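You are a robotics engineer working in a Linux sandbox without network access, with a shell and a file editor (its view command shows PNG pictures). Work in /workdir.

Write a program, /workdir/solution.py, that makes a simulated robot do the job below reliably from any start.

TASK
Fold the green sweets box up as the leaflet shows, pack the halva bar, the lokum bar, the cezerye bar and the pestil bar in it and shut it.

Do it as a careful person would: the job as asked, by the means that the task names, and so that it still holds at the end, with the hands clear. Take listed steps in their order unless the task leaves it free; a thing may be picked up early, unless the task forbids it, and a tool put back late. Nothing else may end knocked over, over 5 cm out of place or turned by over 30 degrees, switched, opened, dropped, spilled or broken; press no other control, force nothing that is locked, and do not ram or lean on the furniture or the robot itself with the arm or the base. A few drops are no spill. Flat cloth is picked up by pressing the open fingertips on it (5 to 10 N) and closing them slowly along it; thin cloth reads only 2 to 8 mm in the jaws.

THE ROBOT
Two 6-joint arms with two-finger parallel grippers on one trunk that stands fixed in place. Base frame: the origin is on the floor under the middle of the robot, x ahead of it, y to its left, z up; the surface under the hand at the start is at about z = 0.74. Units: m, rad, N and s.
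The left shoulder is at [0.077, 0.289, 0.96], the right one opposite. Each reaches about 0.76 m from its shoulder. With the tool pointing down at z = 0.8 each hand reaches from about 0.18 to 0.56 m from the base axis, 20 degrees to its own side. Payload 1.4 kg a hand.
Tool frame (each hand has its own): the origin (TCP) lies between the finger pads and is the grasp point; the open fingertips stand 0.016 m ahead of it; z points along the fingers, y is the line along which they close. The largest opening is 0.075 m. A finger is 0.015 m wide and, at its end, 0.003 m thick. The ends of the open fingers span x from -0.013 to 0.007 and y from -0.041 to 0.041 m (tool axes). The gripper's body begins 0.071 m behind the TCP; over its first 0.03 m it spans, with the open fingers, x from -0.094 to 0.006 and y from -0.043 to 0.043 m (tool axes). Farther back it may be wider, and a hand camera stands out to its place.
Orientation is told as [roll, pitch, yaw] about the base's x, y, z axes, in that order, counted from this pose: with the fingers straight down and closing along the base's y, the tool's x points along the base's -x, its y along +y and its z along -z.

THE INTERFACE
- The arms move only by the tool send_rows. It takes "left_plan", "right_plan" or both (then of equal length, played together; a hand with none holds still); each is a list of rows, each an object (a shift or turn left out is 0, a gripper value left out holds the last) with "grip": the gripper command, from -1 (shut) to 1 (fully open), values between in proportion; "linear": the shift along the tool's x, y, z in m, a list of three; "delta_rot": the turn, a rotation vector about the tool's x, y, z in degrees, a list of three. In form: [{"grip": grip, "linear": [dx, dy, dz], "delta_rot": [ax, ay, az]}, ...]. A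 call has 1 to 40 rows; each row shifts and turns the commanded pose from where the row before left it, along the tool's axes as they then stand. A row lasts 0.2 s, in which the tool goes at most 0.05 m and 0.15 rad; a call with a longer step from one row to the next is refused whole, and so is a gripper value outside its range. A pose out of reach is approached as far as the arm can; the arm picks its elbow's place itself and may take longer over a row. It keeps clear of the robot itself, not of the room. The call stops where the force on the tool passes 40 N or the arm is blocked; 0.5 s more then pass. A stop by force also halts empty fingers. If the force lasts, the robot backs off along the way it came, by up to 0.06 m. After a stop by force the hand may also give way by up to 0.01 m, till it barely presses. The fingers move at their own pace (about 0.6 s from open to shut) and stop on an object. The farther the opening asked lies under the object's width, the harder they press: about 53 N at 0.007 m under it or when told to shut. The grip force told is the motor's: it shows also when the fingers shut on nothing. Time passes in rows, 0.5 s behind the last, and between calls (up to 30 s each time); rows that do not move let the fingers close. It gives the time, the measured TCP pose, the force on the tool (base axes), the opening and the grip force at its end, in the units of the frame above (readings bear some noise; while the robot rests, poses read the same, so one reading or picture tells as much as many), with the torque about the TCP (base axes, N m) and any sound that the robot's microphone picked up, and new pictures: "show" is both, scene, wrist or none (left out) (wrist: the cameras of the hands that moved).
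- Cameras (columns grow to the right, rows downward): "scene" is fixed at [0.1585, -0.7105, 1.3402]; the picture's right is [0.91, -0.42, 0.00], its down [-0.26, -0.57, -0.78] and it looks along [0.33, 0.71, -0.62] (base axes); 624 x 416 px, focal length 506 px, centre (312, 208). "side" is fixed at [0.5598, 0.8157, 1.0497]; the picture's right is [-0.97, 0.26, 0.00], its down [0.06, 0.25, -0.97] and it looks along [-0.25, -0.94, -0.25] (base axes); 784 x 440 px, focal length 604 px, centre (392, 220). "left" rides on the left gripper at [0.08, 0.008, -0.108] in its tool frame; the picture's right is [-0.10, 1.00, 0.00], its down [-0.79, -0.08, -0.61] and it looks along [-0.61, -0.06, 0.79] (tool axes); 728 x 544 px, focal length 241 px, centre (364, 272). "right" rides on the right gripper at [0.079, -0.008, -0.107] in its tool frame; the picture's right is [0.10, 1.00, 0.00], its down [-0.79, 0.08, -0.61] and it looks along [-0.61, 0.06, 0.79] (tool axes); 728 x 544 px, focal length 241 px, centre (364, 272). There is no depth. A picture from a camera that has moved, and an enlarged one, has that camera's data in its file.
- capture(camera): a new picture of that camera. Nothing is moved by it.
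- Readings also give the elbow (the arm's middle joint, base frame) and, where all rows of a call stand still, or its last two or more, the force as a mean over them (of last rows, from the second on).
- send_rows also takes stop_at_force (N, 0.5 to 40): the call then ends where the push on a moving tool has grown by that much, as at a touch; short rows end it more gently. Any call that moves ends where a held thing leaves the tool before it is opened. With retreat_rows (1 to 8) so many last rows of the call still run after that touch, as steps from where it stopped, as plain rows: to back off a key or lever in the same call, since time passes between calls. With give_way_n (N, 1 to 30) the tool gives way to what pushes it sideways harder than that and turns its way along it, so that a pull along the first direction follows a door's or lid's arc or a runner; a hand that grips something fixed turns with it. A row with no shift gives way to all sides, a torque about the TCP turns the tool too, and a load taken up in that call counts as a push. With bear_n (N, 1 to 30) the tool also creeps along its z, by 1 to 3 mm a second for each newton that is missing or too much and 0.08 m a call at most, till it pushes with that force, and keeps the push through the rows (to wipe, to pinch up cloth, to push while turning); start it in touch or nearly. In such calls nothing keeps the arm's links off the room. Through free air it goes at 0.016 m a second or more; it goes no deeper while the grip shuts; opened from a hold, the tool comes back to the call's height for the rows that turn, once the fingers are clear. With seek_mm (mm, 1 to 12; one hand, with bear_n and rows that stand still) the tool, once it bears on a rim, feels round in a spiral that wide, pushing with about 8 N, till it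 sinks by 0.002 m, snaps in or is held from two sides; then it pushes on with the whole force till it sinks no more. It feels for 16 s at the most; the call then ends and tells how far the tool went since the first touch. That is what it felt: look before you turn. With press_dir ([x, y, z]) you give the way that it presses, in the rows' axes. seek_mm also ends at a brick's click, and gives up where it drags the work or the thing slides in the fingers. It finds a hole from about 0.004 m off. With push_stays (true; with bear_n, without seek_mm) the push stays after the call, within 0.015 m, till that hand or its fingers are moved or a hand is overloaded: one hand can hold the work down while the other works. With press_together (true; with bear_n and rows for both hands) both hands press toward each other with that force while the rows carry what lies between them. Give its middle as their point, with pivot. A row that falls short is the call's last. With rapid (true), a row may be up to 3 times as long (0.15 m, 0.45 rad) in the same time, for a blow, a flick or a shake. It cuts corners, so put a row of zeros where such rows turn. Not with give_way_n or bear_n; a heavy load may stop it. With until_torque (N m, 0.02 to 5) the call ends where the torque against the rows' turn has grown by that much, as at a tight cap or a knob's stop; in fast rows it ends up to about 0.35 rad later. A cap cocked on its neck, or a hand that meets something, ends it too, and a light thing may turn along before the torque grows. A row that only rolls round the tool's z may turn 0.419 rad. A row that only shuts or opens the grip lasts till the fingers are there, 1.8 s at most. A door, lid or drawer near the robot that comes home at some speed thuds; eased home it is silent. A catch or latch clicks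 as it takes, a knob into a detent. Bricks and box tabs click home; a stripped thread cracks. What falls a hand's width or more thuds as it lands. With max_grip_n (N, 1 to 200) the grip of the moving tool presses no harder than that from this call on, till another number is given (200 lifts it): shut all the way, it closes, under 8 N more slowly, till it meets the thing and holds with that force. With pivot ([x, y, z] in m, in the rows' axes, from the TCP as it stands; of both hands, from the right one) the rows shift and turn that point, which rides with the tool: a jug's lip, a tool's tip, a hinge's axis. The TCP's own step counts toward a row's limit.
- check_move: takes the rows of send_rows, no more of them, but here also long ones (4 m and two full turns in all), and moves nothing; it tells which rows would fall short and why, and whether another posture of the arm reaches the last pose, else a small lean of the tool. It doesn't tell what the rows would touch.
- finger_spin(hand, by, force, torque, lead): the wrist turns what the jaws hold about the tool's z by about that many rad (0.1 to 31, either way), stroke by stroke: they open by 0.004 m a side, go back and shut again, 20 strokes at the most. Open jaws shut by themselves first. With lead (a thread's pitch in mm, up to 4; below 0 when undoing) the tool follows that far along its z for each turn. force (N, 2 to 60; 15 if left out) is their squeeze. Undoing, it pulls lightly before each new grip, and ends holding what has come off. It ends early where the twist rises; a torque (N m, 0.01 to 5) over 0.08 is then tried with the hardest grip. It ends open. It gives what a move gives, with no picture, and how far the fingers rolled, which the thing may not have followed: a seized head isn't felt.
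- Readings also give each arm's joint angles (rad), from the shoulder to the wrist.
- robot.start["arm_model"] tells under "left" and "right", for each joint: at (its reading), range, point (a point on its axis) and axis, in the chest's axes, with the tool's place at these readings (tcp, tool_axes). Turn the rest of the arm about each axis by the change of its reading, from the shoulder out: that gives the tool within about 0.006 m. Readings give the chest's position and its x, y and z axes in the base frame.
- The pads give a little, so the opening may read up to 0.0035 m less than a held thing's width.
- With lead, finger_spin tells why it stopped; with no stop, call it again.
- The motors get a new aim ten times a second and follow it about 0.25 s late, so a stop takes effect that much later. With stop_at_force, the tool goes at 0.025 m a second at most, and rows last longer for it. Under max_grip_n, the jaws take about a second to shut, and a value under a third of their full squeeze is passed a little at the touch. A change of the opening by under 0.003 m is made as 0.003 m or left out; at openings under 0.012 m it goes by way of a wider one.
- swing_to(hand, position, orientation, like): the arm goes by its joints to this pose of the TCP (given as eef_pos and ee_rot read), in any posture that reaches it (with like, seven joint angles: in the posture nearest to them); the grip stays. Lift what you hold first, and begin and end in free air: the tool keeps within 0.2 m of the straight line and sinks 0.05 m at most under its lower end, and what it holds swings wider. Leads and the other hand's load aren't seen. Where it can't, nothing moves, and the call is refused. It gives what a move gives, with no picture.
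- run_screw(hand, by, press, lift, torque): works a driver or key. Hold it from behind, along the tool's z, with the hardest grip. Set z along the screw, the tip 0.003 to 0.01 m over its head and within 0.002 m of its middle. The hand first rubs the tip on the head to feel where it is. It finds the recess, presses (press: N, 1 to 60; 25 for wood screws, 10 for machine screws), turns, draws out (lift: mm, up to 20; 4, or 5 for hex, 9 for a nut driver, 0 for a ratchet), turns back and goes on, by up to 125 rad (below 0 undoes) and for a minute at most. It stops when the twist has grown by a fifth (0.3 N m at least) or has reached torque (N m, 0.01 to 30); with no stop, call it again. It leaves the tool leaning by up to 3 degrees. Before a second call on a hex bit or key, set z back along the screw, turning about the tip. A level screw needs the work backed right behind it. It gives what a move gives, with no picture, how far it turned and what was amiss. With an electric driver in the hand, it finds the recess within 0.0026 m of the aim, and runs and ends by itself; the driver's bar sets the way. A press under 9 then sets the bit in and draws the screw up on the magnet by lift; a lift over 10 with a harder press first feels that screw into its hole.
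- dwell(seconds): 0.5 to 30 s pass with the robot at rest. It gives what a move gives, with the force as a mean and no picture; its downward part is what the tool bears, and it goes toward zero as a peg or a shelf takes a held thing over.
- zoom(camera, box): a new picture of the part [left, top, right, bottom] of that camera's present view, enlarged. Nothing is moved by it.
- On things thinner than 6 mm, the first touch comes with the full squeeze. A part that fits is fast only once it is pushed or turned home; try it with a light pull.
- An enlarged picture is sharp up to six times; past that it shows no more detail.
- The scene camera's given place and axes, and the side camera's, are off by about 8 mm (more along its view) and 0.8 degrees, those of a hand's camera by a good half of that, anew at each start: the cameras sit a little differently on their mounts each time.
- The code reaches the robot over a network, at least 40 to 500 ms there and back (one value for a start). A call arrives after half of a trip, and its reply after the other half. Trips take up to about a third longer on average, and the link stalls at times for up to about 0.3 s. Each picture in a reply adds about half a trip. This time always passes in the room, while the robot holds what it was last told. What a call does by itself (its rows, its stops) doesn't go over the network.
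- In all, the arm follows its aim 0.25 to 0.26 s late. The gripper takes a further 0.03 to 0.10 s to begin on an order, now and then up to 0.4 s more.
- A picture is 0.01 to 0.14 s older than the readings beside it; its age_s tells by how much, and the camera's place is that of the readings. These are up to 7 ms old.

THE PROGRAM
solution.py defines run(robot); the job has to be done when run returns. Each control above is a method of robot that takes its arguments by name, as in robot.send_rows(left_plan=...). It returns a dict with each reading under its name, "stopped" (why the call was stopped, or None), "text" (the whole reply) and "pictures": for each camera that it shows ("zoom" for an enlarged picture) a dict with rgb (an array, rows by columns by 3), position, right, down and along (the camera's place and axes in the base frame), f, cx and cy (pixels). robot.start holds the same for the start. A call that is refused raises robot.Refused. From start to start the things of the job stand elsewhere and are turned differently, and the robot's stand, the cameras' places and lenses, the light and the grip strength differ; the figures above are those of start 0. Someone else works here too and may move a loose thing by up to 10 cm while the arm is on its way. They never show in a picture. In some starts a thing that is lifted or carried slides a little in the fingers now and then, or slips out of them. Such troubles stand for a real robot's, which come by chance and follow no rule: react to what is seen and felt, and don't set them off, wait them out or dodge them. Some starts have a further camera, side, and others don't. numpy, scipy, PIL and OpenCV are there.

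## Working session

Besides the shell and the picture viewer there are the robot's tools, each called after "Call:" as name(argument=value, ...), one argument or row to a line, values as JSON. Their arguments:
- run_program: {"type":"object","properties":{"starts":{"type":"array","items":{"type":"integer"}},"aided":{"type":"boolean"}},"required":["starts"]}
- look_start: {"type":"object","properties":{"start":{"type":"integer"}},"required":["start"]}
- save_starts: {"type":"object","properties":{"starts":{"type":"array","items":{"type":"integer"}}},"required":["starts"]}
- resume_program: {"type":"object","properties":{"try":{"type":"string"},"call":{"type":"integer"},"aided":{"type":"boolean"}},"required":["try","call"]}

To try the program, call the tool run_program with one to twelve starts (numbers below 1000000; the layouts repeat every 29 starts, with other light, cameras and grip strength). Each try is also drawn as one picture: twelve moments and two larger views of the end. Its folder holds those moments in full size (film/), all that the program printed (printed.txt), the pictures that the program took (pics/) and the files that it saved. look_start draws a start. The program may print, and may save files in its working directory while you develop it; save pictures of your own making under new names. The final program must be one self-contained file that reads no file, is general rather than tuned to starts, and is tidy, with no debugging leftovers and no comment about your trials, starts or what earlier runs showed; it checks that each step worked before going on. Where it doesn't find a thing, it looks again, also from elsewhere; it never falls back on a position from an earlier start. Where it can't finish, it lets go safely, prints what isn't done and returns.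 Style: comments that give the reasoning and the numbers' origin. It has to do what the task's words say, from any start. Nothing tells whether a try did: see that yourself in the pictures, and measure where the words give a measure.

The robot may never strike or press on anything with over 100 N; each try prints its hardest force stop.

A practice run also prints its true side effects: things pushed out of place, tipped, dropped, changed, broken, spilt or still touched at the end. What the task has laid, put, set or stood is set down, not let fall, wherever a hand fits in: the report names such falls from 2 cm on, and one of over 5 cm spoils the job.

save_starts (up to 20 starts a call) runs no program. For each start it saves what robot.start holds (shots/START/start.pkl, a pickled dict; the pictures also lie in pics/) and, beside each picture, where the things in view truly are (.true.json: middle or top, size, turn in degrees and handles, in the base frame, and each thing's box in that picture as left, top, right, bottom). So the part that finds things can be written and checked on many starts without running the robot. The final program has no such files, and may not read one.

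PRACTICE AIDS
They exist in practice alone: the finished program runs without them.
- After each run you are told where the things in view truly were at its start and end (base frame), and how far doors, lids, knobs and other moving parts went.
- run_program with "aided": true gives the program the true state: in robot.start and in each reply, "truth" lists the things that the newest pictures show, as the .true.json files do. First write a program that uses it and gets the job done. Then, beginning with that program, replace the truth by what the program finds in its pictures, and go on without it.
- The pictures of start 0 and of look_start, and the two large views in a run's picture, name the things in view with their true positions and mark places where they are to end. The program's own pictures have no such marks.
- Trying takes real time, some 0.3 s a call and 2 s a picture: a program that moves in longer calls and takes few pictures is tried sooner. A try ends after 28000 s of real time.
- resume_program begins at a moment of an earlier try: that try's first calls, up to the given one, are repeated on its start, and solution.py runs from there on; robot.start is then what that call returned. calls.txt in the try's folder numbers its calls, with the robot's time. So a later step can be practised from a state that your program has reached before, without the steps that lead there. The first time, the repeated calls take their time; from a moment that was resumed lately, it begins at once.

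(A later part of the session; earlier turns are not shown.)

```bash
cd /workdir; ls runs | tail -30; cat dev/sc.py; python3 dev/sc.py '093*' 'side|wing|flap|inner' | tail -60
```

```text
086_start7
087_start7
088_start1
089_start29
089_start31
089_start36
089_start38
089_start39
089_start43
089_start46
089_start48
089_start51
089_start52
089_start55
089_start57
090_start7
091_start7
092_start7
093_start29
093_start31
093_start36
093_start38
093_start39
093_start43
093_start46
093_start48
093_start51
093_start52
093_start55
093_start57
import sys,pickle,numpy as np,re,glob
TIP=np.array([0,0,0.016]); rows=[]
for d in sorted(glob.glob('/workdir/runs/'+sys.argv[1])):
    try: f=open(d+'/trace.pkl','rb')
    except: continue
    R=[]
    while True:
        try: R.append(pickle.load(f))
        except EOFError: break
    st=[(m[0],int(m[1])) for m in re.findall(r'STEP (.*) call (\d+)',open(d+'/log.txt').read())]
    for (nm,a),(_,b) in zip(st,st[1:]):
        if 'edge' not in nm or not re.search(sys.argv[2],nm): continue
        name=nm.split()[0]; S=[r for r in R if a<r['n']<=b]
        A=lambda q: (q['true'][2].get(name,np.nan)+(q['true'][2].get('top',np.nan) if name=='inner' else 0)) if q['true'] else np.nan
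        J=[(j,h) for j,r in enumerate(S) for h,H in r['hands'].items() if H['push'][2]<-20 and H['width']>0.03]
        if not J: continue
        j,h=J[0]; r=S[j]; H=r['hands'][h]
        p,Q=H['pose']; bp,bR=r['box']; o=bR@np.array({'side+':(1,0,0),'wing+':(1,0,0),'side-':(-1,0,0),'wing-':(-1,0,0),'flap':(0,1,0),'inner':(0,-1,0)}[name])
        s=np.sign(Q[:,1]@o); tilt=np.degrees(np.arcsin(s*Q[2,1])); lean=np.degrees(np.arcsin(Q[2,0]))
        skew=np.degrees(np.arcsin(np.cross(o,s*Q[:,1])[2]))
        end=[A(q) for q in S if not np.isnan(A(q))]
        rad=np.degrees(np.arccos(abs(o[:2]@(p[:2]-[0.06,0.3 if h=='left' else -0.3]))/np.linalg.norm(p[:2]-[0.06,0.3 if h=='left' else -0.3])))
        sl=(r["true"][0]-S[j-1]["true"][0])@o*1000 if r['true'] and S[j-1]['true'] else np.nan
        rows.append((end[-1],d[-2:].strip('t'),name,h[0],f'a0 {A(S[j-1]):.0f} {"S" if len(J)>1 else "-"} lean {lean:.0f} tilt {tilt:.1f} sk {skew:.0f} w{H["width"]*1000:.0f} g{H.get("grip",0):.0f} a1 {A(r):.1f} rad {rad:.0f} sl {sl:.0f}'))
for r in sorted(rows,key=lambda r:np.nan_to_num(r[0],nan=99)): print(f'{r[0]:.0f}',*r[1:])
0 36 side+ r a0 0 S lean -1 tilt -2.0 sk -0 w63 g8 a1 0.8 rad 6 sl 3
0 43 inner r a0 -0 - lean -15 tilt -2.5 sk -0 w75 g0 a1 0.0 rad 54 sl 0
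0 38 wing- r a0 0 S lean -30 tilt -2.5 sk 1 w63 g9 a1 0.6 rad 28 sl 2
0 39 side+ r a0 0 S lean -0 tilt -2.2 sk 0 w60 g14 a1 0.4 rad 28 sl 2
0 43 side+ r a0 0 S lean -23 tilt -3.0 sk 0 w60 g14 a1 0.0 rad 40 sl 4
0 57 inner l a0 -0 S lean -23 tilt -2.0 sk -0 w60 g10 a1 0.3 rad 52 sl 4
0 52 inner l a0 -0 S lean 0 tilt -1.6 sk -0 w64 g16 a1 0.2 rad 67 sl 3
0 29 side+ r a0 0 S lean -8 tilt -2.3 sk 0 w62 g14 a1 1.0 rad 15 sl 2
0 38 flap r a0 0 S lean -15 tilt -2.4 sk 0 w62 g11 a1 0.1 rad 49 sl 3
0 36 inner r a0 -0 S lean -1 tilt -2.3 sk 0 w65 g10 a1 0.2 rad 79 sl 3
0 31 inner r a0 -0 S lean 0 tilt -1.6 sk -0 w64 g8 a1 0.3 rad 46 sl 1
0 55 inner l a0 0 S lean -30 tilt -2.7 sk -0 w62 g10 a1 0.2 rad 52 sl 5
0 39 inner r a0 0 S lean 1 tilt -1.6 sk 0 w66 g8 a1 0.2 rad 78 sl 2
3 38 side- r a0 0 S lean -1 tilt -2.5 sk 0 w60 g9 a1 0.7 rad 6 sl 1
4 39 wing+ l a0 0 S lean -0 tilt -3.0 sk -0 w64 g10 a1 0.1 rad 41 sl 2
4 43 wing- r a0 0 S lean -29 tilt -1.2 sk 1 w62 g12 a1 0.1 rad 72 sl 3
4 36 wing+ l a0 0 S lean -23 tilt -2.4 sk 0 w61 g14 a1 0.4 rad 45 sl 3
4 52 wing- l a0 0 S lean -30 tilt -2.0 sk 1 w60 g15 a1 0.7 rad 50 sl 3
5 38 side+ r a0 0 S lean 0 tilt -1.4 sk -0 w63 g14 a1 0.6 rad 11 sl 0
5 57 flap l a0 0 S lean 0 tilt -2.6 sk -0 w64 g10 a1 0.1 rad 82 sl 3
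6 55 side- r a0 0 S lean -29 tilt -0.9 sk -0 w63 g9 a1 0.7 rad 56 sl 3
6 52 flap r a0 0 S lean -6 tilt -1.9 sk -0 w62 g9 a1 0.0 rad 73 sl 4
7 36 side- r a0 0 S lean -1 tilt -1.2 sk 0 w64 g9 a1 0.8 rad 14 sl 3
8 36 flap r a0 0 S lean -8 tilt -2.4 sk 0 w58 g13 a1 0.1 rad 49 sl 3
8 48 side+ r a0 0 S lean 15 tilt -2.2 sk -0 w64 g9 a1 1.1 rad 10 sl 4
8 46 wing+ l a0 0 S lean -0 tilt -2.2 sk -0 w61 g15 a1 0.9 rad 17 sl 1
8 31 flap l a0 0 S lean -6 tilt -2.2 sk -0 w64 g13 a1 0.1 rad 90 sl 5
8 57 side- l a0 0 S lean -38 tilt 0.7 sk 0 w64 g14 a1 1.6 rad 32 sl 3
9 31 side- r a0 0 S lean 0 tilt -1.9 sk -0 w66 g8 a1 0.0 rad 83 sl 4
10 31 wing- r a0 0 S lean -14 tilt -1.9 sk 0 w63 g10 a1 0.2 rad 83 sl 3
10 51 wing- l a0 0 S lean -15 tilt -1.9 sk 0 w63 g13 a1 0.1 rad 66 sl 4
10 48 inner r a0 -0 S lean -1 tilt -2.4 sk 0 w64 g11 a1 0.2 rad 77 sl 3
11 38 wing+ r a0 0 S lean -14 tilt -0.6 sk -0 w64 g13 a1 0.4 rad 45 sl 3
12 43 side- r a0 0 S lean -6 tilt -1.7 sk 0 w62 g12 a1 0.1 rad 64 sl 2
12 29 wing+ l a0 0 S lean -0 tilt -2.3 sk -0 w62 g14 a1 0.4 rad 49 sl 1
12 31 side+ r a0 0 S lean -1 tilt -3.0 sk 0 w63 g12 a1 0.0 rad 48 sl 4
12 29 flap l a0 0 S lean 9 tilt -1.6 sk 0 w64 g9 a1 0.1 rad 38 sl 3
12 48 flap r a0 0 S lean -15 tilt -2.2 sk 0 w61 g14 a1 0.1 rad 54 sl 4
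12 31 wing+ r a0 0 S lean -30 tilt -2.0 sk -1 w61 g16 a1 0.5 rad 61 sl 3
13 51 side- l a0 0 S lean -1 tilt -2.8 sk 0 w63 g14 a1 0.0 rad 53 sl 3
13 46 wing- l a0 0 S lean 16 tilt -1.9 sk 0 w60 g16 a1 0.2 rad 34 sl 3
13 48 side- r a0 0 S lean 14 tilt -0.6 sk 1 w63 g14 a1 0.1 rad 9 sl 4
15 57 wing- l a0 0 S lean 0 tilt -0.7 sk -0 w64 g9 a1 1.4 rad 0 sl 2
17 38 inner r a0 -0 S lean 7 tilt -2.2 sk -0 w65 g8 a1 0.2 rad 77 sl 4
17 46 flap l a0 0 S lean 0 tilt -1.6 sk -0 w70 g8 a1 0.0 rad 82 sl 1
17 48 wing+ l a0 0 S lean -23 tilt -3.1 sk 1 w64 g14 a1 0.1 rad 47 sl 3
18 29 inner r a0 0 S lean 0 tilt -2.0 sk 0 w70 g9 a1 0.2 rad 87 sl 1
18 46 side+ l a0 0 S lean -16 tilt -2.3 sk -0 w61 g14 a1 0.0 rad 39 sl 3
18 52 side+ l a0 0 S lean 9 tilt -1.7 sk -0 w60 g6 a1 0.0 rad 60 sl 3
19 52 side- l a0 0 S lean -1 tilt -2.6 sk -0 w64 g14 a1 0.6 rad 33 sl 2
19 51 side+ l a0 0 S lean 16 tilt -1.4 sk 0 w66 g8 a1 0.0 rad 85 sl 4
20 46 inner r a0 -0 S lean -22 tilt -1.1 sk -0 w60 g11 a1 0.2 rad 62 sl 4
20 36 wing- l a0 0 S lean -7 tilt -2.0 sk -0 w64 g10 a1 0.1 rad 67 sl 4
20 43 flap l a0 0 S lean -7 tilt -2.1 sk 0 w66 g14 a1 0.0 rad 89 sl 3
20 51 flap r a0 0 S lean -8 tilt -2.1 sk 0 w70 g8 a1 0.0 rad 84 sl 1
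22 52 wing+ l a0 0 S lean -14 tilt -1.5 sk -0 w63 g15 a1 0.1 rad 72 sl 4
22 48 wing- l a0 0 S lean -6 tilt -1.4 sk -0 w65 g9 a1 0.1 rad 71 sl 2
23 51 wing+ l a0 0 S lean -8 tilt -2.2 sk -0 w68 g8 a1 0.1 rad 89 sl 3
```

```bash
cd /workdir; sed -n 254,328p dev/fold.py; echo ------; grep -n "def scoop_stroke" -A32 dev_old_0410/fold.py; grep -n "^def scoop" -A8 dev_old_0410/job.py
```

```text
def slide(W, d):
    reached = perform(W, slide_stroke(W.box, slide_path(W, d)), may_slide=False, max_grip_n=20)
    W.box = reached.box.with_(W.box.ang)
    W.loosen(0.008, 3)
    observe(W)

def choose(W, stroke, spots=(), may_slide=True):
    """As `pair`, after sliding the box to a better place if that pays."""
    # Where a stroke has failed, another variant of it gets its chance.
    stroke.cost = stroke.cost + RNG.uniform(0, W.whim, len(stroke.cost))
    worth, h, i, poses = pair(W, stroke, W.box, spots)
    for _ in range(3):
        d = better_place(W, stroke, spots, worth) if may_slide and worth < 0.55 else None
        if d is None:
            break
        note('SLIDE', round(worth, 2), np.round(d, 3))
        slide(W, d)
        worth, h, i, poses = pair(W, stroke, W.box, spots)
        if worth > 0.3:
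            break
    note('READY', str(h), i, round(worth, 2))
    return worth, h, i, poses

def get_ready(W, stroke, spots=(), may_slide=True):
    """Bring one hand to the stroke's start and set the other on the floor at one of the spots. Gives hand and variant."""
    _, h, i, poses = choose(W, stroke, spots, may_slide)
    if h is None:
        raise Trouble('out of reach')
    g, steps = other(h), stroke.steps(W.box, i)[:stroke.held]
    holder, mate = W.hands[g], sweep(W, h, steps)
    p, R = holder.true()
    stays = min(ease(W, g, p[None] + 0.004 * UP, R[None], holder.width, s.box, mate, ROLL * int(p[2] > TABLE + 0.04), push=holder.push)[0] for s in steps[::4])
    if spots and holder.holds and stays > 0.7 and min(np.linalg.norm(W.box.at(*s) - holder.tip()) for s in spots) < 0.025:
        way = find_way(W, h, (steps[0].p, steps[0].R), steps[0].opening)
        if way is not None:
            follow_way(W, h, way, steps[0].opening)
            return h, i
    let_go(W, g)
    if not spots and stays < 0.9:
        park(W, g, mate)
    travel(W, h, (steps[0].p, steps[0].R), steps[0].opening)
    if not spots:
        return h, i
    for _, (p, R) in poses:
        way = find_way(W, g, (p + 0.02 * UP, R), 0.0)
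        if way is not None:
            follow_way(W, g, way, 0.0)
            press(W, g, (p, R))
            return h, i
    raise Trouble('no way for the holding hand')

def push_stroke(box, name, spots, there, back, carry=0.0, crush=0.0, face=-1, touching=(), count=2500):
    """Shut fingertips push a panel through `there`, a list of crease angles, press on it with the force `crush`, and let it
    come `back`. While the panel is low the finger's shank carries its edge by friction, pressing against it with `carry`."""
    path = there + back
    j = RNG.integers(len(spots), size=count)
    lean, toward, spin, follow = (RNG.uniform(0, 1, (count, 4)) ** [0.7, 1, 1, 2] * [52, 360, 360, 0.6]).T
    R_all = box.R.T @ leaning(lean, toward, spin)
    # The hand may turn along with the panel by the share `follow`.
    turned = [lg(box.R.T @ box.with_(a).frames()[0][NAMES.index(name)] @ box.with_(path[len(path) // 3]).frames()[0][NAMES.index(name)].T @ box.R) for a in path]
    def keys(box, k):
        out = []
        for angles, turn in zip(path, turned):
            b, R = box.with_(angles), box.R @ rv(follow[k, None] * turn) @ R_all[k]
            p, uv = np.zeros((len(k), 3)), np.zeros((len(k), 2))
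            for n in np.unique(j[k]):
                p[j[k] == n], uv[j[k] == n] = touch(b, name, spots[n], R[j[k] == n], 0.0, face)
            outward, away = normal(b, name, face), way_off(b, name, face)
            key = Key(p, R, 0.0, b, [(-carry * np.clip(-outward[2] / 0.5 - 0.3, 0, 1) * away, TIP)])
            # Bad are a contact near the crease, a finger that points away from the face, and one that overhangs a low edge.
            key.into, key.cost = -away, 30 * np.maximum(lever(name, np.array(spots[0]) / 1000) - 0.004 - lever(name, uv), 0)
            key.cost += 0.3 * np.maximum(R[..., 2] @ outward, 0)
            key.rise = np.clip(-2 * outward[2], 0, 1) * np.clip((outward[2] + 0.94) * 8, 0, 1)
            if outward[2] < -0.6:
                rays = SHUT_EDGES @ R.transpose(0, 2, 1)
------
348:def scoop_stroke(box, shares, name, edges, out, rise=42, press=25.0, span=0.066):
349-    """One fingertip presses the card on the table, the other squeezes a panel's cut edge and lifts it by friction
350-    as the hand tilts. `shares` tells how the bend spreads over the creases between the two."""
351-    j, side, flip = grid(np.arange(len(edges)), np.arange(-40, 41, 8), (90, -90))
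352-    def keys(box, k):
353-        o = box.R @ Rz(out)[:, 0]
354-        def tip(which, w):
355-            return jaw_tip(out, side[k], flip[k], which, w)
356-        def edge(b):
357-            return np.array([b.at(*e, -1.5, name) for e in edges])[j[k]]
358-        # The inner fingertip stays where it is set down; the outer one starts on the table.
359-        foot = edge(box) * [1, 1, 0] + (box.pos[2] + CARD / 2) * UP - span * o
360-        under = edge(box)[0, 2] - (box.pos[2] - CARD / 2)
361-        def key(b, inner, outer, opening=None):
362-            d = edge(b)[0] - foot[0]
363-            d = np.array([d @ o, d[2]])
364-            R = box.R @ jaw_axes(out, np.degrees(np.arctan2(d[1], d[0]) - np.arcsin(under / np.linalg.norm(d))), side[k], flip[k])
365-            w = opening or np.sqrt(d @ d - under ** 2)
366-            return Key(foot - apply(R, tip(-1, w)), R, w, b, [(-inner * press * UP, tip(-1, w)), (-outer * press * UP, tip(1, w))], opening or 0.0)
367-        down = key(box, 0.15, 0.15, OPEN)
368-        steps = [down.off(0.02 * UP), down.off(0.004 * UP), down, key(box, 0.5, 0.5, OPEN)] + [key(box, 0.5, 0.5) for _ in range(4)]
369-        steps[-1].least = span - 0.018
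370-        for a in np.linspace(0, rise, int(rise / 5) + 1):
371-            b = box.with_({n: box.ang[n] + share * a for n, share in shares.items()})
372-            steps.append(key(b, 1, 0))
373-        rest = box.with_({n: max(keeps(b.ang[n]), box.ang[n]) for n in shares})
374-        end = key(b, 0.3, 0, OPEN)
375-        return steps + [end, end.off(0.006 * UP + 0.003 * o, box=rest), end.off(0.03 * UP + 0.003 * o, box=rest)]
376-    return Stroke(box, keys, 0.004 * np.abs(side) + 0.03 * j, (name, *shares))
377-
378-def roll_stroke(box, reach=30):
379-    """One finger of the open jaws pushes the inner wall over and down, `reach` mm from its crease; the other
380-    catches the front wall from outside, and in the end the two pinch the double wall. The tabs have to slide over the
74:def scoop(W, name):
75-    # The front's cut edge is two creases away from the finger that presses, and these share the bend.
76-    shares, rise = ({'top': 0.55, 'inner': 0.45}, 62) if name == 'inner' else ({name: 1}, 52)
77-    perform(W, scoop_stroke(W.box, shares, name, *EDGES[name], rise), max_grip_n=16)
78-    observe(W, *[{n: W.box.ang[n] + share * kept for n, share in shares.items()} for kept in (17, 0, 8, 28)])
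79-
80-def bend_stroke(box, name):
81-    spots, peak, _, carry, crush = BENDS[name]
82-    there = [*np.linspace(box.ang[name], peak, int((peak - box.ang[name]) / 8) + 2), peak, peak]
```

```bash
cd /workdir; cat dev/plan.py
```

```text
# ---------------------------------------------------------------- choosing poses and ways
class Trouble(Exception):
    """A step that can't be done as planned."""

def other(h):
    return HANDS[h == 'left']

def panel_blocks(box):
    """A thin block for each panel that stands off the table."""
    out = {}
    for name, R, t in zip(NAMES, *box.frames()):
        ring = PANELS[name]['outline']
        lo, hi = ring.min(0), ring.max(0)
        if (ring @ R[2, :2] + t[2]).max() > box.pos[2] + 0.003:
            out[name] = t + R[:, :2] @ (lo + hi) / 2, R, np.r_[(hi - lo) / 2, CARD / 2]
    return out

def shape_of(W, h, keys=None):
    """The balls of an arm at these keys, or as it stands: true centres, commanded centres and radii."""
    hand, true, told = W.hands[h], [], []
    for s in keys or [hand.key()]:
        p, R = map(np.array, zip((s.p, s.R), hand.told(s.p, s.R, s.push) if keys else hand.chain.fk(hand.cmd)))
        c, r = arm_balls(p, R, hand.chain.ik(p, R)[2], s.opening, hand.load)
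        true.append(c[0]), told.append(c[1])
    return np.array(true), np.array(told), r
NOBODY = [], [], None

def eased(x):
    return np.minimum(x, 1 + 0.1 * (np.minimum(x, 4) - 1))

DEPTH = np.r_[TIP[2] - hand_balls(0)[:, 2], [1] * (len(NO_LOAD) + ARM_BALLS)]     # of each ball behind the fingertips
MARGIN = np.clip(0.003 + 0.1 * DEPTH, 0, 0.012)                  # grows from the tips, whose place is known best
SOME = (DEPTH > 0.06) | (np.arange(len(DEPTH)) % 3 == 0)

def clearance(c, r, blocks, touching=(), table=True):
    """For each pose, the least gap of its balls from the table and the blocks, in margins."""
    depth = DEPTH[:len(r)]
    gap = np.where((depth > 0.02) & table, c[..., 2] - r - TABLE - CARD, 1)
    low, high = c.min((0, 1)) - 0.09, c.max((0, 1)) + 0.09
    for name, b in blocks.items():
        size = np.abs(b[1]) @ b[2]
        if np.all(b[0] + size > low) and np.all(b[0] - size < high):
            gap = np.minimum(gap, np.where(depth > 0.045 if name in touching else True, block_gap(c, r, b), 1))
    return eased((gap / MARGIN[:len(r)]).min(1))

def ease(W, h, p, R, opening, box=None, mate=None, touching=(), floor=-1.0, push=0.0):
    """How well each pose suits: 1 and more is roomy, under 0 it is out of reach or meets something.
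    The fingers may meet the panels and things named in `touching`; poses under `floor` aren't worked out further."""
    hand = W.hands[h]
    mate = shape_of(W, other(h)) if mate is None else mate
    trunk = {name: b for name, b in TRUNK.items() if name != h}
    score = np.full(len(p), 2.0)
    # The true pose must clear the room; the commanded one, which the robot checks itself, must clear the robot.
    for told in (0, 1):
        k = np.flatnonzero(score > floor)
        pk, Rk = hand.told(p[k], R[k], np.broadcast_to(push, (len(p), 6))[k]) if told else (p[k], R[k])
        _, room, joints = hand.chain.ik(pk, Rk)
        score[k] = np.minimum(score[k], eased((room + 0.02) / 0.05 if told else (room - 0.03) / 0.2))
        m = score[k] > floor
        if not m.any():
            break
        k, (c, r) = k[m], arm_balls(pk[m], Rk[m], joints[m], opening, hand.load)
        if told:
            score[k] = np.minimum(score[k], clearance(c, r + 0.004, trunk, table=False))
        else:
            score[k] = np.minimum(score[k], clearance(c, r, {**trunk, **W.things, **panel_blocks(box or W.box)}, touching))
        for one in mate[told]:
            m = score[k] > floor
            if m.any():
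                gap = ball_gap(c[m][:, SOME], r[SOME], one[None, SOME], mate[2][SOME])
                score[k[m]] = np.minimum(score[k[m]], eased((gap - 0.005 * told) / 0.012))
    return score

JOINT_REACH = np.array([1, 1, 1, 0.7, 0.6, 0.35])   # how far a joint's turn moves the hand, roughly
def dense(qs, step=0.025):
    out = [qs[0][None]]
    for a, b in zip(qs, qs[1:]):
        n = int(np.max(np.abs(b - a) * JOINT_REACH) / step) + 1
        out.append(a + (b - a) * np.arange(1, n + 1)[:, None] / n)
    return np.concatenate(out)

def find_way(W, h, goal, opening, mate=None):
    """Joint waypoints from where the hand is to a pose, or None: the shortest clear way over a lazily checked roadmap."""
    hand = W.hands[h]
    chain, start = hand.chain, hand.true(hand.aim)
    ends = np.array([chain.ik(*start)[0], chain.ik(*goal)[0]])
    def worth(qs):
        return ease(W, h, *chain.fk(qs), opening, mate=mate)
    at_ends = worth(ends)
    def clear(qs):
        # Near its two ends the way need not be better than they are.
        away = np.abs((qs[:, None] - ends) * JOINT_REACH).max(2)
        return worth(qs) >= np.minimum(0.9, (at_ends - 0.25 + 6 * away).min(1))
    if at_ends[1] < -0.5:
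        return None
    if clear(dense(ends)).all():
        return ends
    nodes = [ends]
    for p, R in (start, goal):
        back = RNG.uniform(0.01, 0.14, (50, 1)) * (RNG.uniform(0, 1, (50, 1)) * (UP + R[:, 2]) - R[:, 2] + RNG.normal(0, 0.25, (50, 3)))
        nodes.append(chain.ik(p + back, np.tile(R, (50, 1, 1)))[0])
    u = RNG.uniform(0, 1, (200, 1))
    nodes.append(u * ends[0] + (1 - u) * ends[1] + RNG.normal(0, 1, (200, 6)) * [0.35, 0.3, 0.3, 0.25, 0.25, 0.4] + [-0.15, -0.2, 0, 0, 0, 0])
    nodes = np.concatenate(nodes)
    nodes = np.r_[ends, nodes[2:][clear(nodes[2:]) & np.all((nodes[2:] > chain.lo) & (nodes[2:] < chain.hi), 1)]]
    # Long hops are dear, as they are less likely to be clear.
    length = np.linalg.norm((nodes[:, None] - nodes) * JOINT_REACH, axis=2) ** 1.3 + 0.05
    checked = set()
    for _ in range(150):
        dist, before = dijkstra(length, indices=0, return_predecessors=True)
        if np.isinf(dist[1]):
            break
        way = [1]
        while way[-1]:
            way.append(before[way[-1]])
        for a, b in zip(way, way[1:]):
            if (a, b) not in checked:
                if not clear(dense(nodes[[a, b]])).all():
                    length[a, b] = length[b, a] = 0
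                    break
                checked.add((a, b))
        else:
            return nodes[way[::-1]]
    return None

def follow_way(W, h, way, opening):
    hand = W.hands[h]
    qs = dense(way, 0.08)[1:]
    before = hand.q.copy()
    if abs(opening - hand.opening) > 0.002 and hand.load is NO_LOAD:
        W.play({}, {h: opening})
    if not W.play({h: hand.follow(list(zip(*hand.chain.fk(qs))), np.zeros((len(qs), 6)))}, rest=3):
        raise Trouble('the way was blocked')
    if np.linalg.norm(hand.tip() - hand.key(hand.aim).p - hand.key(hand.aim).R @ TIP) > 0.018:
        # So far off in free air, the robot's commanded pose isn't the one kept here.
        note('RESYNC', h, mm(hand.tip() - hand.key(hand.aim).p - hand.key(hand.aim).R @ TIP))
        hand.cmd = hand.command(hand.q, hand.sense, 0)
    else:
        hand.learn(before)

def travel(W, h, goal, opening):
    """Go to a pose through free air; the other hand makes room if it must."""
    let_go(W, h)
    way = find_way(W, h, goal, opening)
    if way is None:
        park(W, other(h), shape_of(W, h, [Key(*goal, opening)]))
        way = find_way(W, h, goal, opening)
    if way is None:
        raise Trouble('no clear way')
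    follow_way(W, h, way, opening)

def move(W, h, keys, step=0.008, chunk=3, **options):
    """Straight lines through the keys. Where the hand has no load it goes a few rows at a time, making up for its lag."""
    hand = W.hands[h]
    a, rows = hand.key(hand.aim), []
    for b in keys:
        if b.box and W.hands[other(h)].holds:
            b = b.following(W.box)
        part = between((a.p, a.R), (b.p, b.R), step=step, least=int(abs(b.ask - a.ask) / 0.02) + 1)
        for j, pose in enumerate(part):
            u = (j + 1) / len(part)
            rows.append((pose, a.push + u * (b.push - a.push), a.ask + u * (b.ask - a.ask) if b.ask and a.ask else b.ask, b.grip))
        a = b
    while rows:
        free, grip = not np.any(rows[0][1]), rows[0][3]
        n = next((i for i, row in enumerate(rows) if np.any(row[1]) == free or row[3] != grip or free and i == chunk), len(rows))
        (poses, pushes, widths, _), rows, before = zip(*rows[:n]), rows[n:], hand.q
        learns = free and not np.any(hand.push)
        if grip:
            options['max_grip_n'] = grip
        if not W.play({h: hand.follow(poses, pushes)}, {h: widths}, rest=1, **options):
            return False
        if learns:
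            hand.learn(before)
    return True

def drive(W, h, keys, most=9.0, keep=False, snaps=False, **options):
    """Go through keys that push a panel, adding as much force as it takes to keep up with them. A finger that runs
    ahead has slipped off, unless the panel `snaps`: then it goes on from where it has got to."""
    hand, behind = W.hands[h], 0.0
    extra = hand.extra * keep
    def lag(key):
        return (key.following(W.box) if W.hands[other(h)].holds else key).p + key.R @ TIP - hand.tip()
    for key in keys:
        if behind < -0.008 and lag(key) @ key.into < 0 and key is not keys[-1]:
            continue
        for _ in range(5):
            # A panel's edge is as much lower as the finger lags, and the tip must stay under it.
            step = key.plus(extra + 0.01 * UP)
            step.p = key.p - UP * np.clip(behind, 0, 0.008) * key.rise
            hand.aim = hand.q
            if not move(W, h, [step], **options) and not W.slipped:
                return False
            behind = lag(step) @ key.into
            if behind < -0.016 and not snaps:
                return False
            # The force that would make up most of the lag if the panel gave way; more would set the hand swinging.
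            J = hand.chain.jac(hand.q)[2][:3]
            extra = (extra + np.linalg.solve(J / STIFF @ J.T + np.eye(3) / 350, lag(step))) * (behind > -0.008)
            extra -= min(extra @ key.into, 0) * key.into
            hardest = np.linalg.norm(extra) > most
            extra = hand.extra = extra * most / max(most, np.linalg.norm(extra))
            if behind < 0.0035 or hardest:
                break
    return True

def settle(W, h, key, within=0.0015):
    """Repeat a key until the fingertips are there."""
    for _ in range(3):
        if np.linalg.norm(W.hands[h].tip() - key.p - key.R @ TIP) < within:
            break
        move(W, h, [key])

def let_go(W, h):
    """Take a pressing hand off the card: straight up, or it drags the box along."""
    hand = W.hands[h]
    if hand.holds:
        p, R = hand.true(hand.aim)
        hand.holds = None
        move(W, h, [Key(p + d, R, hand.opening) for d in (0.002 * UP, 0.008 * UP, 0.012 * UP - 0.015 * R[:, 2])])
        W.loosen(0.002, 1)

def leaning(lean, toward, spin):
    """Tool axes with the hand leaning by `lean` toward the bearing `toward`, camera first at bearing `spin` (degrees)."""
    lean, toward, spin = np.broadcast_arrays(*map(np.radians, (lean, toward, spin)))
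    axis = np.stack([-np.sin(toward), np.cos(toward), 0 * toward], -1)
    return rv(axis * lean[..., None]) @ rv((spin - np.pi)[..., None] * UP) @ R0

def grid(*ranges):
    return [g.ravel() for g in np.meshgrid(*ranges, indexing='ij')]

def lowest_corner(R, opening=0.0):
    """The point of the fingertips that meets a level surface first."""
    down = -R[..., 2, :]
    return np.stack([0.0005 + 0.0055 * np.clip(down[..., 0] * 10, -1, 1), (opening / 2 + 0.0023) * np.clip(down[..., 1] * 10, -1, 1), 0 * down[..., 0] + TIP[2]], -1)

def park(W, h, mate=NOBODY):
    """Take a hand out of the way, on its own side and clear of where the other will be (`mate`)."""
    let_go(W, h)
    s, opening = 1 if h == 'left' else -1, W.hands[h].opening
    for x, y, z in ((0.30, 0.30, 0.93), (0.30, 0.40, 0.95), (0.26, 0.48, 0.97), (0.32, 0.24, 1.0)):
        p, R = np.array([x, s * y, z]), leaning(15, 180 + s * (y - 0.36) * 300, 180 + s * (y - 0.36) * 300)
        way = find_way(W, h, (p, R), opening) if ease(W, h, p[None], R[None], opening, mate=mate)[0] > 1 else None
        if way is not None:
            return follow_way(W, h, way, opening)
    raise Trouble('no way back')
```

```bash
cd /workdir; python3 dev/sc.py '089*' 'side|wing|flap|inner' | tail -130; cat dev/full.py dev/x.py
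```

```text
0 29 inner r a0 -0 S lean -30 tilt -3.6 sk -1 w35 g14 a1 0.1 rad 88 sl 6
0 36 inner r a0 0 - lean -30 tilt -2.8 sk -1 w36 g10 a1 0.1 rad 87 sl 3
0 36 inner r a0 0 - lean -30 tilt -2.9 sk -1 w33 g19 a1 0.1 rad 88 sl 5
0 36 inner r a0 0 - lean -30 tilt -3.0 sk -1 w32 g20 a1 0.2 rad 88 sl 3
0 38 inner l a0 0 - lean -20 tilt -2.0 sk -0 w33 g19 a1 0.1 rad 56 sl 4
0 38 inner l a0 0 - lean -21 tilt -1.8 sk -0 w35 g21 a1 0.1 rad 56 sl 3
0 39 inner r a0 -0 S lean -22 tilt -3.1 sk -0 w34 g13 a1 0.0 rad 87 sl 4
0 46 inner r a0 -0 S lean -22 tilt -2.3 sk -0 w36 g15 a1 0.1 rad 68 sl 4
0 46 inner r a0 0 - lean -21 tilt -2.5 sk -0 w33 g18 a1 0.1 rad 68 sl 4
0 46 inner r a0 0 - lean -21 tilt -2.4 sk -0 w34 g17 a1 0.1 rad 69 sl 4
0 52 inner l a0 0 - lean -22 tilt -2.6 sk 1 w33 g20 a1 0.1 rad 89 sl 4
0 52 inner l a0 0 S lean -22 tilt -2.6 sk 1 w34 g19 a1 0.2 rad 87 sl 4
0 52 inner l a0 0 - lean -22 tilt -2.6 sk 1 w34 g18 a1 0.1 rad 86 sl 4
0 55 side+ l a0 0 S lean -23 tilt -2.4 sk 0 w65 g10 a1 0.1 rad 57 sl 1
0 55 inner r a0 0 - lean -30 tilt -3.8 sk -1 w33 g10 a1 0.1 rad 70 sl 4
0 57 inner l a0 0 - lean -30 tilt -3.1 sk -1 w35 g13 a1 0.2 rad 76 sl 2
0 57 inner l a0 0 - lean -30 tilt -2.9 sk -1 w32 g20 a1 0.1 rad 76 sl 4
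0 57 inner l a0 0 - lean -30 tilt -2.9 sk -1 w32 g19 a1 0.1 rad 75 sl 3
0 57 inner l a0 0 - lean -30 tilt -2.8 sk -1 w33 g18 a1 0.2 rad 75 sl 4
0 57 inner l a0 0 - lean -22 tilt -2.8 sk -0 w34 g20 a1 0.3 rad 75 sl 4
0 31 inner r a0 -0 S lean -22 tilt -2.5 sk -0 w34 g15 a1 0.1 rad 78 sl 5
0 36 inner r a0 0 - lean -30 tilt -3.0 sk -1 w33 g21 a1 0.2 rad 89 sl 5
0 36 inner r a0 0 - lean -30 tilt -2.9 sk -1 w34 g20 a1 0.1 rad 90 sl 4
0 38 inner l a0 0 - lean -30 tilt -1.8 sk 0 w34 g14 a1 0.1 rad 49 sl 2
0 38 inner l a0 0 - lean -21 tilt -2.0 sk -0 w34 g20 a1 0.1 rad 55 sl 4
0 38 inner l a0 0 - lean -20 tilt -2.1 sk -0 w33 g20 a1 0.1 rad 63 sl 4
0 46 inner r a0 0 - lean -21 tilt -2.5 sk -0 w34 g18 a1 0.0 rad 69 sl 3
0 46 inner r a0 0 - lean -21 tilt -2.4 sk -0 w33 g18 a1 0.1 rad 69 sl 4
0 46 inner r a0 0 S lean -21 tilt -2.3 sk 0 w34 g18 a1 0.1 rad 70 sl 4
0 51 inner l a0 -0 - lean -23 tilt -2.3 sk -0 w36 g13 a1 0.1 rad 2 sl 3
0 52 inner l a0 0 - lean -22 tilt -2.6 sk 1 w33 g20 a1 0.1 rad 88 sl 3
0 52 inner l a0 0 - lean -22 tilt -2.7 sk 1 w33 g18 a1 0.1 rad 87 sl 4
0 52 inner l a0 -0 - lean -22 tilt -2.9 sk 0 w34 g12 a1 0.1 rad 90 sl 4
0 57 inner l a0 0 - lean -30 tilt -2.9 sk -1 w31 g19 a1 0.2 rad 75 sl 4
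0 36 inner r a0 0 - lean -22 tilt -3.0 sk -0 w35 g18 a1 0.1 rad 89 sl 4
0 38 inner l a0 0 - lean -21 tilt -2.3 sk -0 w34 g20 a1 0.1 rad 63 sl 3
1 55 side- r a0 0 - lean -29 tilt -1.1 sk -0 w64 g14 a1 0.8 rad 57 sl 2
2 55 side+ l a0 0 - lean -23 tilt -1.8 sk 1 w58 g14 a1 1.2 rad 57 sl 5
3 43 side+ r a0 0 - lean -23 tilt -2.6 sk -0 w59 g13 a1 0.5 rad 35 sl 2
5 38 side- r a0 6 S lean -1 tilt -2.1 sk 0 w57 g19 a1 6.9 rad 7 sl 2
5 43 side+ r a0 5 - lean -32 tilt -1.3 sk -1 w44 g12 a1 8.4 rad 36 sl 3
5 43 side+ r a0 3 - lean -32 tilt -1.2 sk -0 w44 g12 a1 6.9 rad 35 sl 3
5 43 side+ r a0 5 - lean -32 tilt -1.6 sk -1 w46 g12 a1 8.8 rad 35 sl 3
5 43 side+ r a0 5 - lean -32 tilt -1.4 sk -1 w46 g13 a1 8.1 rad 35 sl 4
6 38 side- r a0 0 S lean -0 tilt -2.3 sk 0 w59 g14 a1 0.6 rad 6 sl 1
6 43 side+ r a0 5 - lean -24 tilt -1.6 sk -0 w47 g12 a1 7.5 rad 32 sl 3
6 57 side+ l a0 0 S lean -23 tilt -2.8 sk 0 w62 g13 a1 0.2 rad 43 sl 4
6 38 side- r a0 6 - lean -1 tilt -2.3 sk -0 w58 g20 a1 6.3 rad 6 sl 1
7 36 side+ r a0 0 S lean -1 tilt -2.3 sk -0 w63 g15 a1 0.5 rad 5 sl 1
7 38 side- r a0 5 - lean -1 tilt -2.5 sk -0 w61 g18 a1 6.7 rad 9 sl 3
7 38 side- r a0 7 - lean -0 tilt -2.6 sk -0 w75 g0 a1 6.7 rad 13 sl 0
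7 39 inner r a0 8 S lean -21 tilt -2.7 sk -0 w37 g20 a1 1.8 rad 88 sl 7
7 39 inner r a0 7 S lean -30 tilt -3.4 sk -1 w36 g18 a1 3.2 rad 78 sl 5
7 39 inner r a0 7 S lean -22 tilt -3.1 sk -0 w37 g19 a1 1.9 rad 77 sl 5
7 39 inner r a0 7 S lean -30 tilt -3.2 sk -1 w36 g19 a1 1.9 rad 79 sl 6
7 36 side+ r a0 8 - lean -0 tilt -2.5 sk 0 w61 g20 a1 8.5 rad 6 sl 3
8 39 inner r a0 0 - lean -22 tilt -2.8 sk -1 w36 g20 a1 0.1 rad 87 sl 3
8 36 side+ r a0 7 - lean 7 tilt -1.1 sk -0 w55 g14 a1 8.6 rad 5 sl 5
9 31 inner r a0 0 S lean -21 tilt -2.4 sk -1 w33 g20 a1 0.1 rad 79 sl 5
9 31 inner r a0 9 S lean -29 tilt -2.4 sk -1 w35 g20 a1 2.1 rad 80 sl 8
9 31 inner r a0 9 - lean -30 tilt -2.4 sk -1 w36 g19 a1 3.6 rad 81 sl 8
9 31 inner r a0 9 - lean -29 tilt -2.4 sk -1 w36 g20 a1 2.2 rad 82 sl 7
9 31 inner r a0 9 - lean -30 tilt -2.4 sk -1 w36 g18 a1 2.1 rad 84 sl 8
10 51 inner l a0 10 - lean -24 tilt -2.6 sk 0 w46 g0 a1 4.0 rad 7 sl 4
10 51 inner l a0 10 - lean -24 tilt -3.7 sk -0 w50 g0 a1 8.0 rad 6 sl 0
10 55 side- r a0 1 S lean -29 tilt -0.8 sk 0 w60 g18 a1 2.1 rad 57 sl 4
10 29 inner r a0 10 S lean -22 tilt -3.4 sk -0 w37 g18 a1 4.7 rad 87 sl 7
10 51 inner l a0 10 S lean -23 tilt -1.2 sk 0 w38 g20 a1 2.8 rad 6 sl 6
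10 51 inner l a0 10 S lean -23 tilt -2.0 sk -0 w37 g20 a1 2.3 rad 6 sl 4
10 46 side+ l a0 0 S lean -8 tilt -2.2 sk -0 w60 g16 a1 0.6 rad 39 sl 4
10 29 inner r a0 0 S lean -30 tilt -3.6 sk -1 w34 g19 a1 0.1 rad 88 sl 5
10 29 inner r a0 10 - lean -23 tilt -3.2 sk -1 w38 g20 a1 2.8 rad 85 sl 8
10 51 inner l a0 0 S lean -31 tilt -2.5 sk 0 w36 g20 a1 0.2 rad 5 sl 3
10 29 inner r a0 10 - lean -22 tilt -3.2 sk -1 w38 g18 a1 2.9 rad 87 sl 7
10 29 inner r a0 10 S lean -23 tilt -3.3 sk -0 w38 g18 a1 2.9 rad 86 sl 7
10 48 side+ l a0 0 - lean -40 tilt -2.9 sk 0 w60 g13 a1 0.0 rad 54 sl 4
10 48 inner r a0 0 S lean -31 tilt -4.1 sk -1 w36 g15 a1 0.5 rad 25 sl 3
10 57 side+ l a0 6 - lean -24 tilt -2.4 sk 0 w55 g14 a1 7.3 rad 44 sl 4
12 52 side- l a0 0 S lean -1 tilt -2.4 sk -0 w65 g16 a1 0.6 rad 34 sl 2
13 46 side- l a0 0 S lean 1 tilt -1.9 sk -0 w64 g12 a1 0.0 rad 58 sl 2
14 38 side- r a0 7 - lean -8 tilt -0.8 sk 0 w51 g12 a1 10.4 rad 13 sl 3
14 55 side+ l a0 2 S lean -23 tilt -0.8 sk 1 w50 g13 a1 5.0 rad 57 sl 5
15 51 side- l a0 0 S lean -1 tilt -2.5 sk -0 w66 g14 a1 0.2 rad 53 sl 2
15 36 side+ r a0 7 - lean -16 tilt -1.1 sk 0 w53 g13 a1 10.1 rad 6 sl 4
15 52 side+ l a0 0 - lean 8 tilt -1.4 sk -0 w60 g11 a1 0.0 rad 60 sl 3
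15 39 side+ r a0 0 - lean -0 tilt -2.3 sk -0 w58 g15 a1 0.4 rad 27 sl 2
16 38 side+ r a0 0 - lean 16 tilt -1.7 sk 0 w62 g13 a1 0.0 rad 29 sl 4
16 29 side+ r a0 0 - lean -8 tilt -2.4 sk 0 w62 g14 a1 0.7 rad 14 sl 2
17 55 side- r a0 10 - lean -21 tilt -0.7 sk 0 w59 g15 a1 11.1 rad 57 sl 2
17 31 side+ r a0 0 - lean -1 tilt -2.6 sk 0 w65 g15 a1 0.4 rad 48 sl 2
17 43 side- r a0 0 - lean -14 tilt -1.8 sk 0 w63 g14 a1 0.2 rad 63 sl 3
17 48 flap l a0 0 - lean -13 tilt -0.9 sk -0 w64 g15 a1 0.9 rad 51 sl 3
18 48 side- l a0 0 - lean -28 tilt -0.7 sk 0 w65 g14 a1 0.0 rad 76 sl 2
18 51 side+ l a0 0 - lean 15 tilt -1.3 sk -0 w64 g15 a1 0.0 rad 85 sl 5
18 36 side- r a0 0 - lean -1 tilt -1.0 sk 0 w64 g15 a1 1.0 rad 13 sl 2
18 39 side- l a0 0 S lean -5 tilt -1.8 sk -0 w62 g13 a1 0.0 rad 74 sl 4
18 57 side- l a0 0 - lean -38 tilt -0.2 sk 0 w65 g13 a1 0.8 rad 32 sl 2
19 31 side- r a0 0 S lean 8 tilt -1.5 sk -0 w62 g10 a1 0.0 rad 82 sl 4
19 48 wing+ l a0 0 - lean -16 tilt -2.4 sk -0 w66 g15 a1 1.0 rad 36 sl 3
19 29 side- r a0 0 - lean 24 tilt -0.6 sk 0 w63 g14 a1 0.3 rad 21 sl 5
20 48 wing- l a0 0 S lean 0 tilt -1.6 sk 0 w64 g14 a1 0.4 rad 57 sl 1
MOST_TRIES=6
def run2(robot):
    W=World(Counted(robot))
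    try:
        survey(W); work(W); note('DONE')
    except Trouble as e: note('GIVE UP',e)
    clear_hands(W); save(W,'end'); peek(W); print(dict(W.tries))
class Counted:
    """dev: counts calls, keeps the truth of the last pictures"""
    def __init__(s,r,n=0): s.r,s.n,s.start,s.Refused,s.replies=r,n,r.start,r.Refused,[]
    def __getattr__(s,k):
        def f(**kw):
            s.n+=1; r=getattr(s.r,k)(**kw)
            s.latest=r
            if k=='capture': s.replies=s.replies[-5:]+[(s.n,kw['camera'],r)]
            return r
        return f
def freeze(W):
    d={k:v for k,v in W.__dict__.items() if k not in('robot','hands','fixed','box','last','play')}; d['rng']=RNG.bit_generator.state
    d['box']=(W.box.pos,W.box.R,W.box.ang); d['fixed']={c:(v.pos,v.R,v.f,v.c,v.size) for c,v in W.fixed.items()}
    d['hands']={h:{**H.__dict__,'chain':H.chain.__dict__} for h,H in W.hands.items()}
    return copy.deepcopy(d)
def thaw(d,robot=None):
    d=copy.deepcopy(d)
    def mk(cls,dd):
        o=cls.__new__(cls); o.__dict__.update(dd); return o
    W=mk(World,d); W.robot=robot; W.last=getattr(robot,'start',None); W.box=Box(*d['box'])
    W.fixed={c:mk(View,dict(pos=v[0],R=v[1],f=v[2],c=v[3],size=v[4],_feat=None)) for c,v in d['fixed'].items()}
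    W.hands={h:mk(Hand,{'extra':np.zeros(3),**H,'chain':mk(Chain,H['chain'])}) for h,H in d['hands'].items()}
    W.cameras=[*HANDS,*W.fixed]; W.__dict__.update({**dict(free=set(),clicks=0,packed={},tries=Counter(),whim=0.0,slipped=False),**W.__dict__})
    return W
def save(W,tag):
    pickle.dump((freeze(W),W.robot.n),open(f'state_{W.robot.n:04d}.pkl','wb')); note('STEP',tag,'call',W.robot.n,'t',round(W.last['t']),'real',round(time.time()-T0),'cpu',round(time.process_time()))
T0=time.time()
def begun(W,name):
    if W.robot: save(W,f'{name} #{W.tries[name]}')
def peek(W):
    if not W.robot: return
    T=known_truth([W.robot.capture(camera=c) for c in W.fixed])
    if T is not None: note('  PEEK',W.robot.n,' '.join(f'{k} {T.ang[k]:.0f}' for k in HINGES if k in T.known and k[1:4]!='ear'),T.tilt)
TR=open('trace.pkl','wb')
_took=World.took
def took(W,r):
    _took(W,r); T=known_truth([r])
    pickle.dump(dict(n=W.robot.n,t=r['t'],box=(W.box.pos,W.box.R),true=None if T is None else (T.pos,T.R,{k:T.ang[k] for k in T.known},T.tilt),
        hands={h:dict(pose=H.true(),aim=H.true(H.aim),push=H.push,width=H.width,force=H.force,grip=r[h+'_grip_force']) for h,H in W.hands.items()}),TR); TR.flush()
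    return r
World.took=took
def load(robot,path):
    d,n=pickle.load(open(path,'rb'))
    if 'rng' in d: RNG.bit_generator.state=d['rng']
    return thaw(d,Counted(robot,n))
def known_truth(replies):
    T=None; kn=set()
    for r in replies:
        if 'truth' in r:
            try: T=true_box(r['truth'],T); kn|=set(T.known)
            except KeyError: pass
    if T is not None: T.known=kn
    return T
_look=look
def look(W,cameras,tries=({},)):
    pickle.dump((freeze(W),list(cameras),list(tries)),open(f'look_{W.robot.n+1:04d}.pkl','wb'))
    return _look(W,cameras,tries)
def looked(W,views,best):
    rs=W.robot.replies[-len(views):]; T=known_truth([r[2] for r in rs]); b=W.box
    head='look',rs[0][0],''.join(v.camera[0] for v in views),f'{best.good.sum()}/{best.seen.sum()}'
    if T is None: note(*head,mm(b.pos,0),round(b.yaw),' '.join(f'{k} {v:.0f}' for k,v in b.ang.items() if abs(v)>1.5 and len(views)>1))
    else:
        note(*head,'off',mm(b.pos-T.pos,0),round((b.yaw-T.yaw+180)%360-180),' '.join(f'{k} {b.ang[k]:.0f}/{T.ang[k]:.0f}' for k in HINGES if k in T.known and abs(b.ang[k]-T.ang[k])>3))
        pickle.dump((T.pos,T.R,{k:T.ang[k] for k in T.known}),open(f'true_{rs[0][0]:04d}.pkl','wb'))
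NS=[0]; TRACE=[0]; BRIEF=[0]
def trace(W,h,keys,every=1,**options):
    H=W.hands[h]
    for n in range(0,len(keys),every):
        ok=_move(W,h,keys[n:n+every],**options); G=W.last[h+'_grip_force']
        r=W.robot.zoom(camera=h,box=[164,120,564,420]); cv2.imwrite(f's_{NS[0]:03d}.png',r['pictures']['zoom']['rgb'][:,:,::-1]); NS[0]+=1
        T=known_truth([r]); p,R=H.true(); pa,Ra=H.true(H.aim)
        tips=[np.round(W.box.local(p+R@(TIP+[0,s*H.width/2,0])),1).tolist() for s in(-1,1)]
        if NS[0]%TRACE[0]==0: note(' s',NS[0]-1,h[0],*np.round(tips).tolist()[:1+(H.width>0.002)],f'w{H.width*1000:.0f}','lag',np.round((pa+Ra@TIP-p-R@TIP)@W.box.R*1000).tolist(),'P',np.round(H.push[:3]@W.box.R).tolist(),
             '' if T is None else ' '.join(f'{k} {T.ang[k]:.0f}' for k in HINGES if k in T.known and abs(T.ang[k]-W.box.ang[k])>2)+f' {mm((T.pos-W.box.pos)[:2]@W.box.R[:2,:2],0)} {T.tilt}')
        if not ok and not W.slipped: break
    return ok
_move=move
def move(W,h,keys,**options):
    return trace(W,h,keys,**options) if TRACE[0] else _move(W,h,keys,**options)
def run(robot):
    try: run2(robot)
    except Exception:
        import traceback; note(''.join(l for l in traceback.format_exc().splitlines(True) if '^^' not in l)[-700:])
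```

```bash
cd /workdir; cat dev/e58.py; for s in 36 39 51; do echo == $s; grep -E "STEP|PARAM|STOP|BAIL|now" runs/093_start$s/log.txt | cut -c1-150 | head -30; done; cat dev/tr2.py
```

```text
def run2(robot):
    W=World(Counted(robot)); survey(W)
    for name in 'side+','side-','inner','flap','wing+','wing-':
        st=scoop_stroke(W.box,{name:1},name,*EDGES[name],52,30)
        if pair(W,st,W.box,())[0]<0.56: note('skip',name); continue
        W.tries[name+' edge']+=1; begun(W,name+' edge')
        try: scoop(W,name)
        except Trouble as e: note('TROUBLE',e); clear_hands(W)
    save(W,'end')
== 36
STEP side+ edge #1 call 12 t 15 real 45 cpu 9
PARAM 30 26
  now [400.0, -188.0] 9 
STEP side- edge #1 call 26 t 40 real 72 cpu 10
PARAM 30 26
  now [397.0, -187.0] 9 side- 6
STEP inner edge #1 call 40 t 58 real 98 cpu 12
PARAM 27 21
  now [398.0, -189.0] 9 side- 6
STEP flap edge #1 call 54 t 77 real 127 cpu 13
PARAM 27 21
  now [397.0, -194.0] 9 flap 9 side- 6
STEP wing+ edge #1 call 69 t 98 real 153 cpu 14
PARAM 30 26
  now [399.0, -193.0] 9 inner 2 flap 9 wing+ 5 side- 6
STEP wing- edge #1 call 85 t 122 real 181 cpu 16
PARAM 27 21
  now [399.0, -193.0] 8 top -3 inner 3 flap 9 wing+ 5 side- 6 wing- 20
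STEP end call 99 t 140 real 204 cpu 17
== 39
STEP side+ edge #1 call 12 t 14 real 44 cpu 9
PARAM 30 26
  now [264.0, -89.0] 8 
STEP inner edge #1 call 26 t 40 real 73 cpu 10
PARAM 30 26
  now [264.0, -86.0] 8 
STEP wing+ edge #1 call 40 t 63 real 101 cpu 12
PARAM 30 26
  now [269.0, -88.0] 8 wing+ 4
STEP end call 55 t 88 real 133 cpu 13
== 51
STEP side+ edge #1 call 12 t 14 real 24 cpu 8
PARAM 27 21
  now [303.0, 146.0] -142 side+ 19
STEP side- edge #1 call 27 t 38 real 58 cpu 9
PARAM 27 21
STOP stopped in row 11 (left hand): the force on the tool passed its limit  [[-1.7, 1.2, 1.1], [0.9, 0.1, 0.1]]
BAIL 51.2
  now [302.0, 144.0] -142 side+ 20 side- 12
STEP flap edge #1 call 44 t 60 real 85 cpu 11
PARAM 27 21
  now [304.0, 143.0] -142 flap 20 side+ 20 side- 12
STEP wing+ edge #1 call 60 t 84 real 113 cpu 12
PARAM 27 21
  now [302.0, 142.0] -141 flap 20 side+ 20 wing+ 23 side- 12
STEP wing- edge #1 call 79 t 114 real 146 cpu 14
PARAM 30 26
  now [296.0, 142.0] -143 flap 20 side+ 20 wing+ 23 side- 12 wing- 9
STEP end call 97 t 137 real 180 cpu 15
import sys,pickle,numpy as np
# tr2.py dir first last hand creases : both fingertips
d,a,b,h,names=sys.argv[1:6]; f=open(f'/workdir/runs/{d}/trace.pkl','rb'); R=[]
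while True:
    try: R.append(pickle.load(f))
    except EOFError: break
R=[r for r in R if int(a)<=r['n']<=int(b)]; h={'l':'left','r':'right'}[h]; TIP=np.array([0,0,0.016])
def s(v): return ','.join(str(int(round(x))) for x in v)
for i,r in enumerate(R):
    H=r['hands'][h]; p,Q=H['pose']; pa,Qa=H['aim']; bp,bR=r['box']; T=r['true']
    print(r['n'],*[s((p+Q@(TIP+[0,k*H['width']/2,0])-bp)@bR*1000) for k in(-1,1)],'lag',s((pa+Qa@TIP-p-Q@TIP)@bR*1000),'P',s(H['push'][:3]@bR),f"w{H['width']*1000:.0f} g{H.get('grip',0):.0f}",
      ('| '+' '.join(f'{T[2][k]:.0f}' if k in T[2] else '?' for k in names.split(','))+' off '+s(((bp-T[0])@bR*1000)[:2])) if T else '', 'z '+s(Q[:,2]@bR*10) if i==len(R)-1 else '')
```

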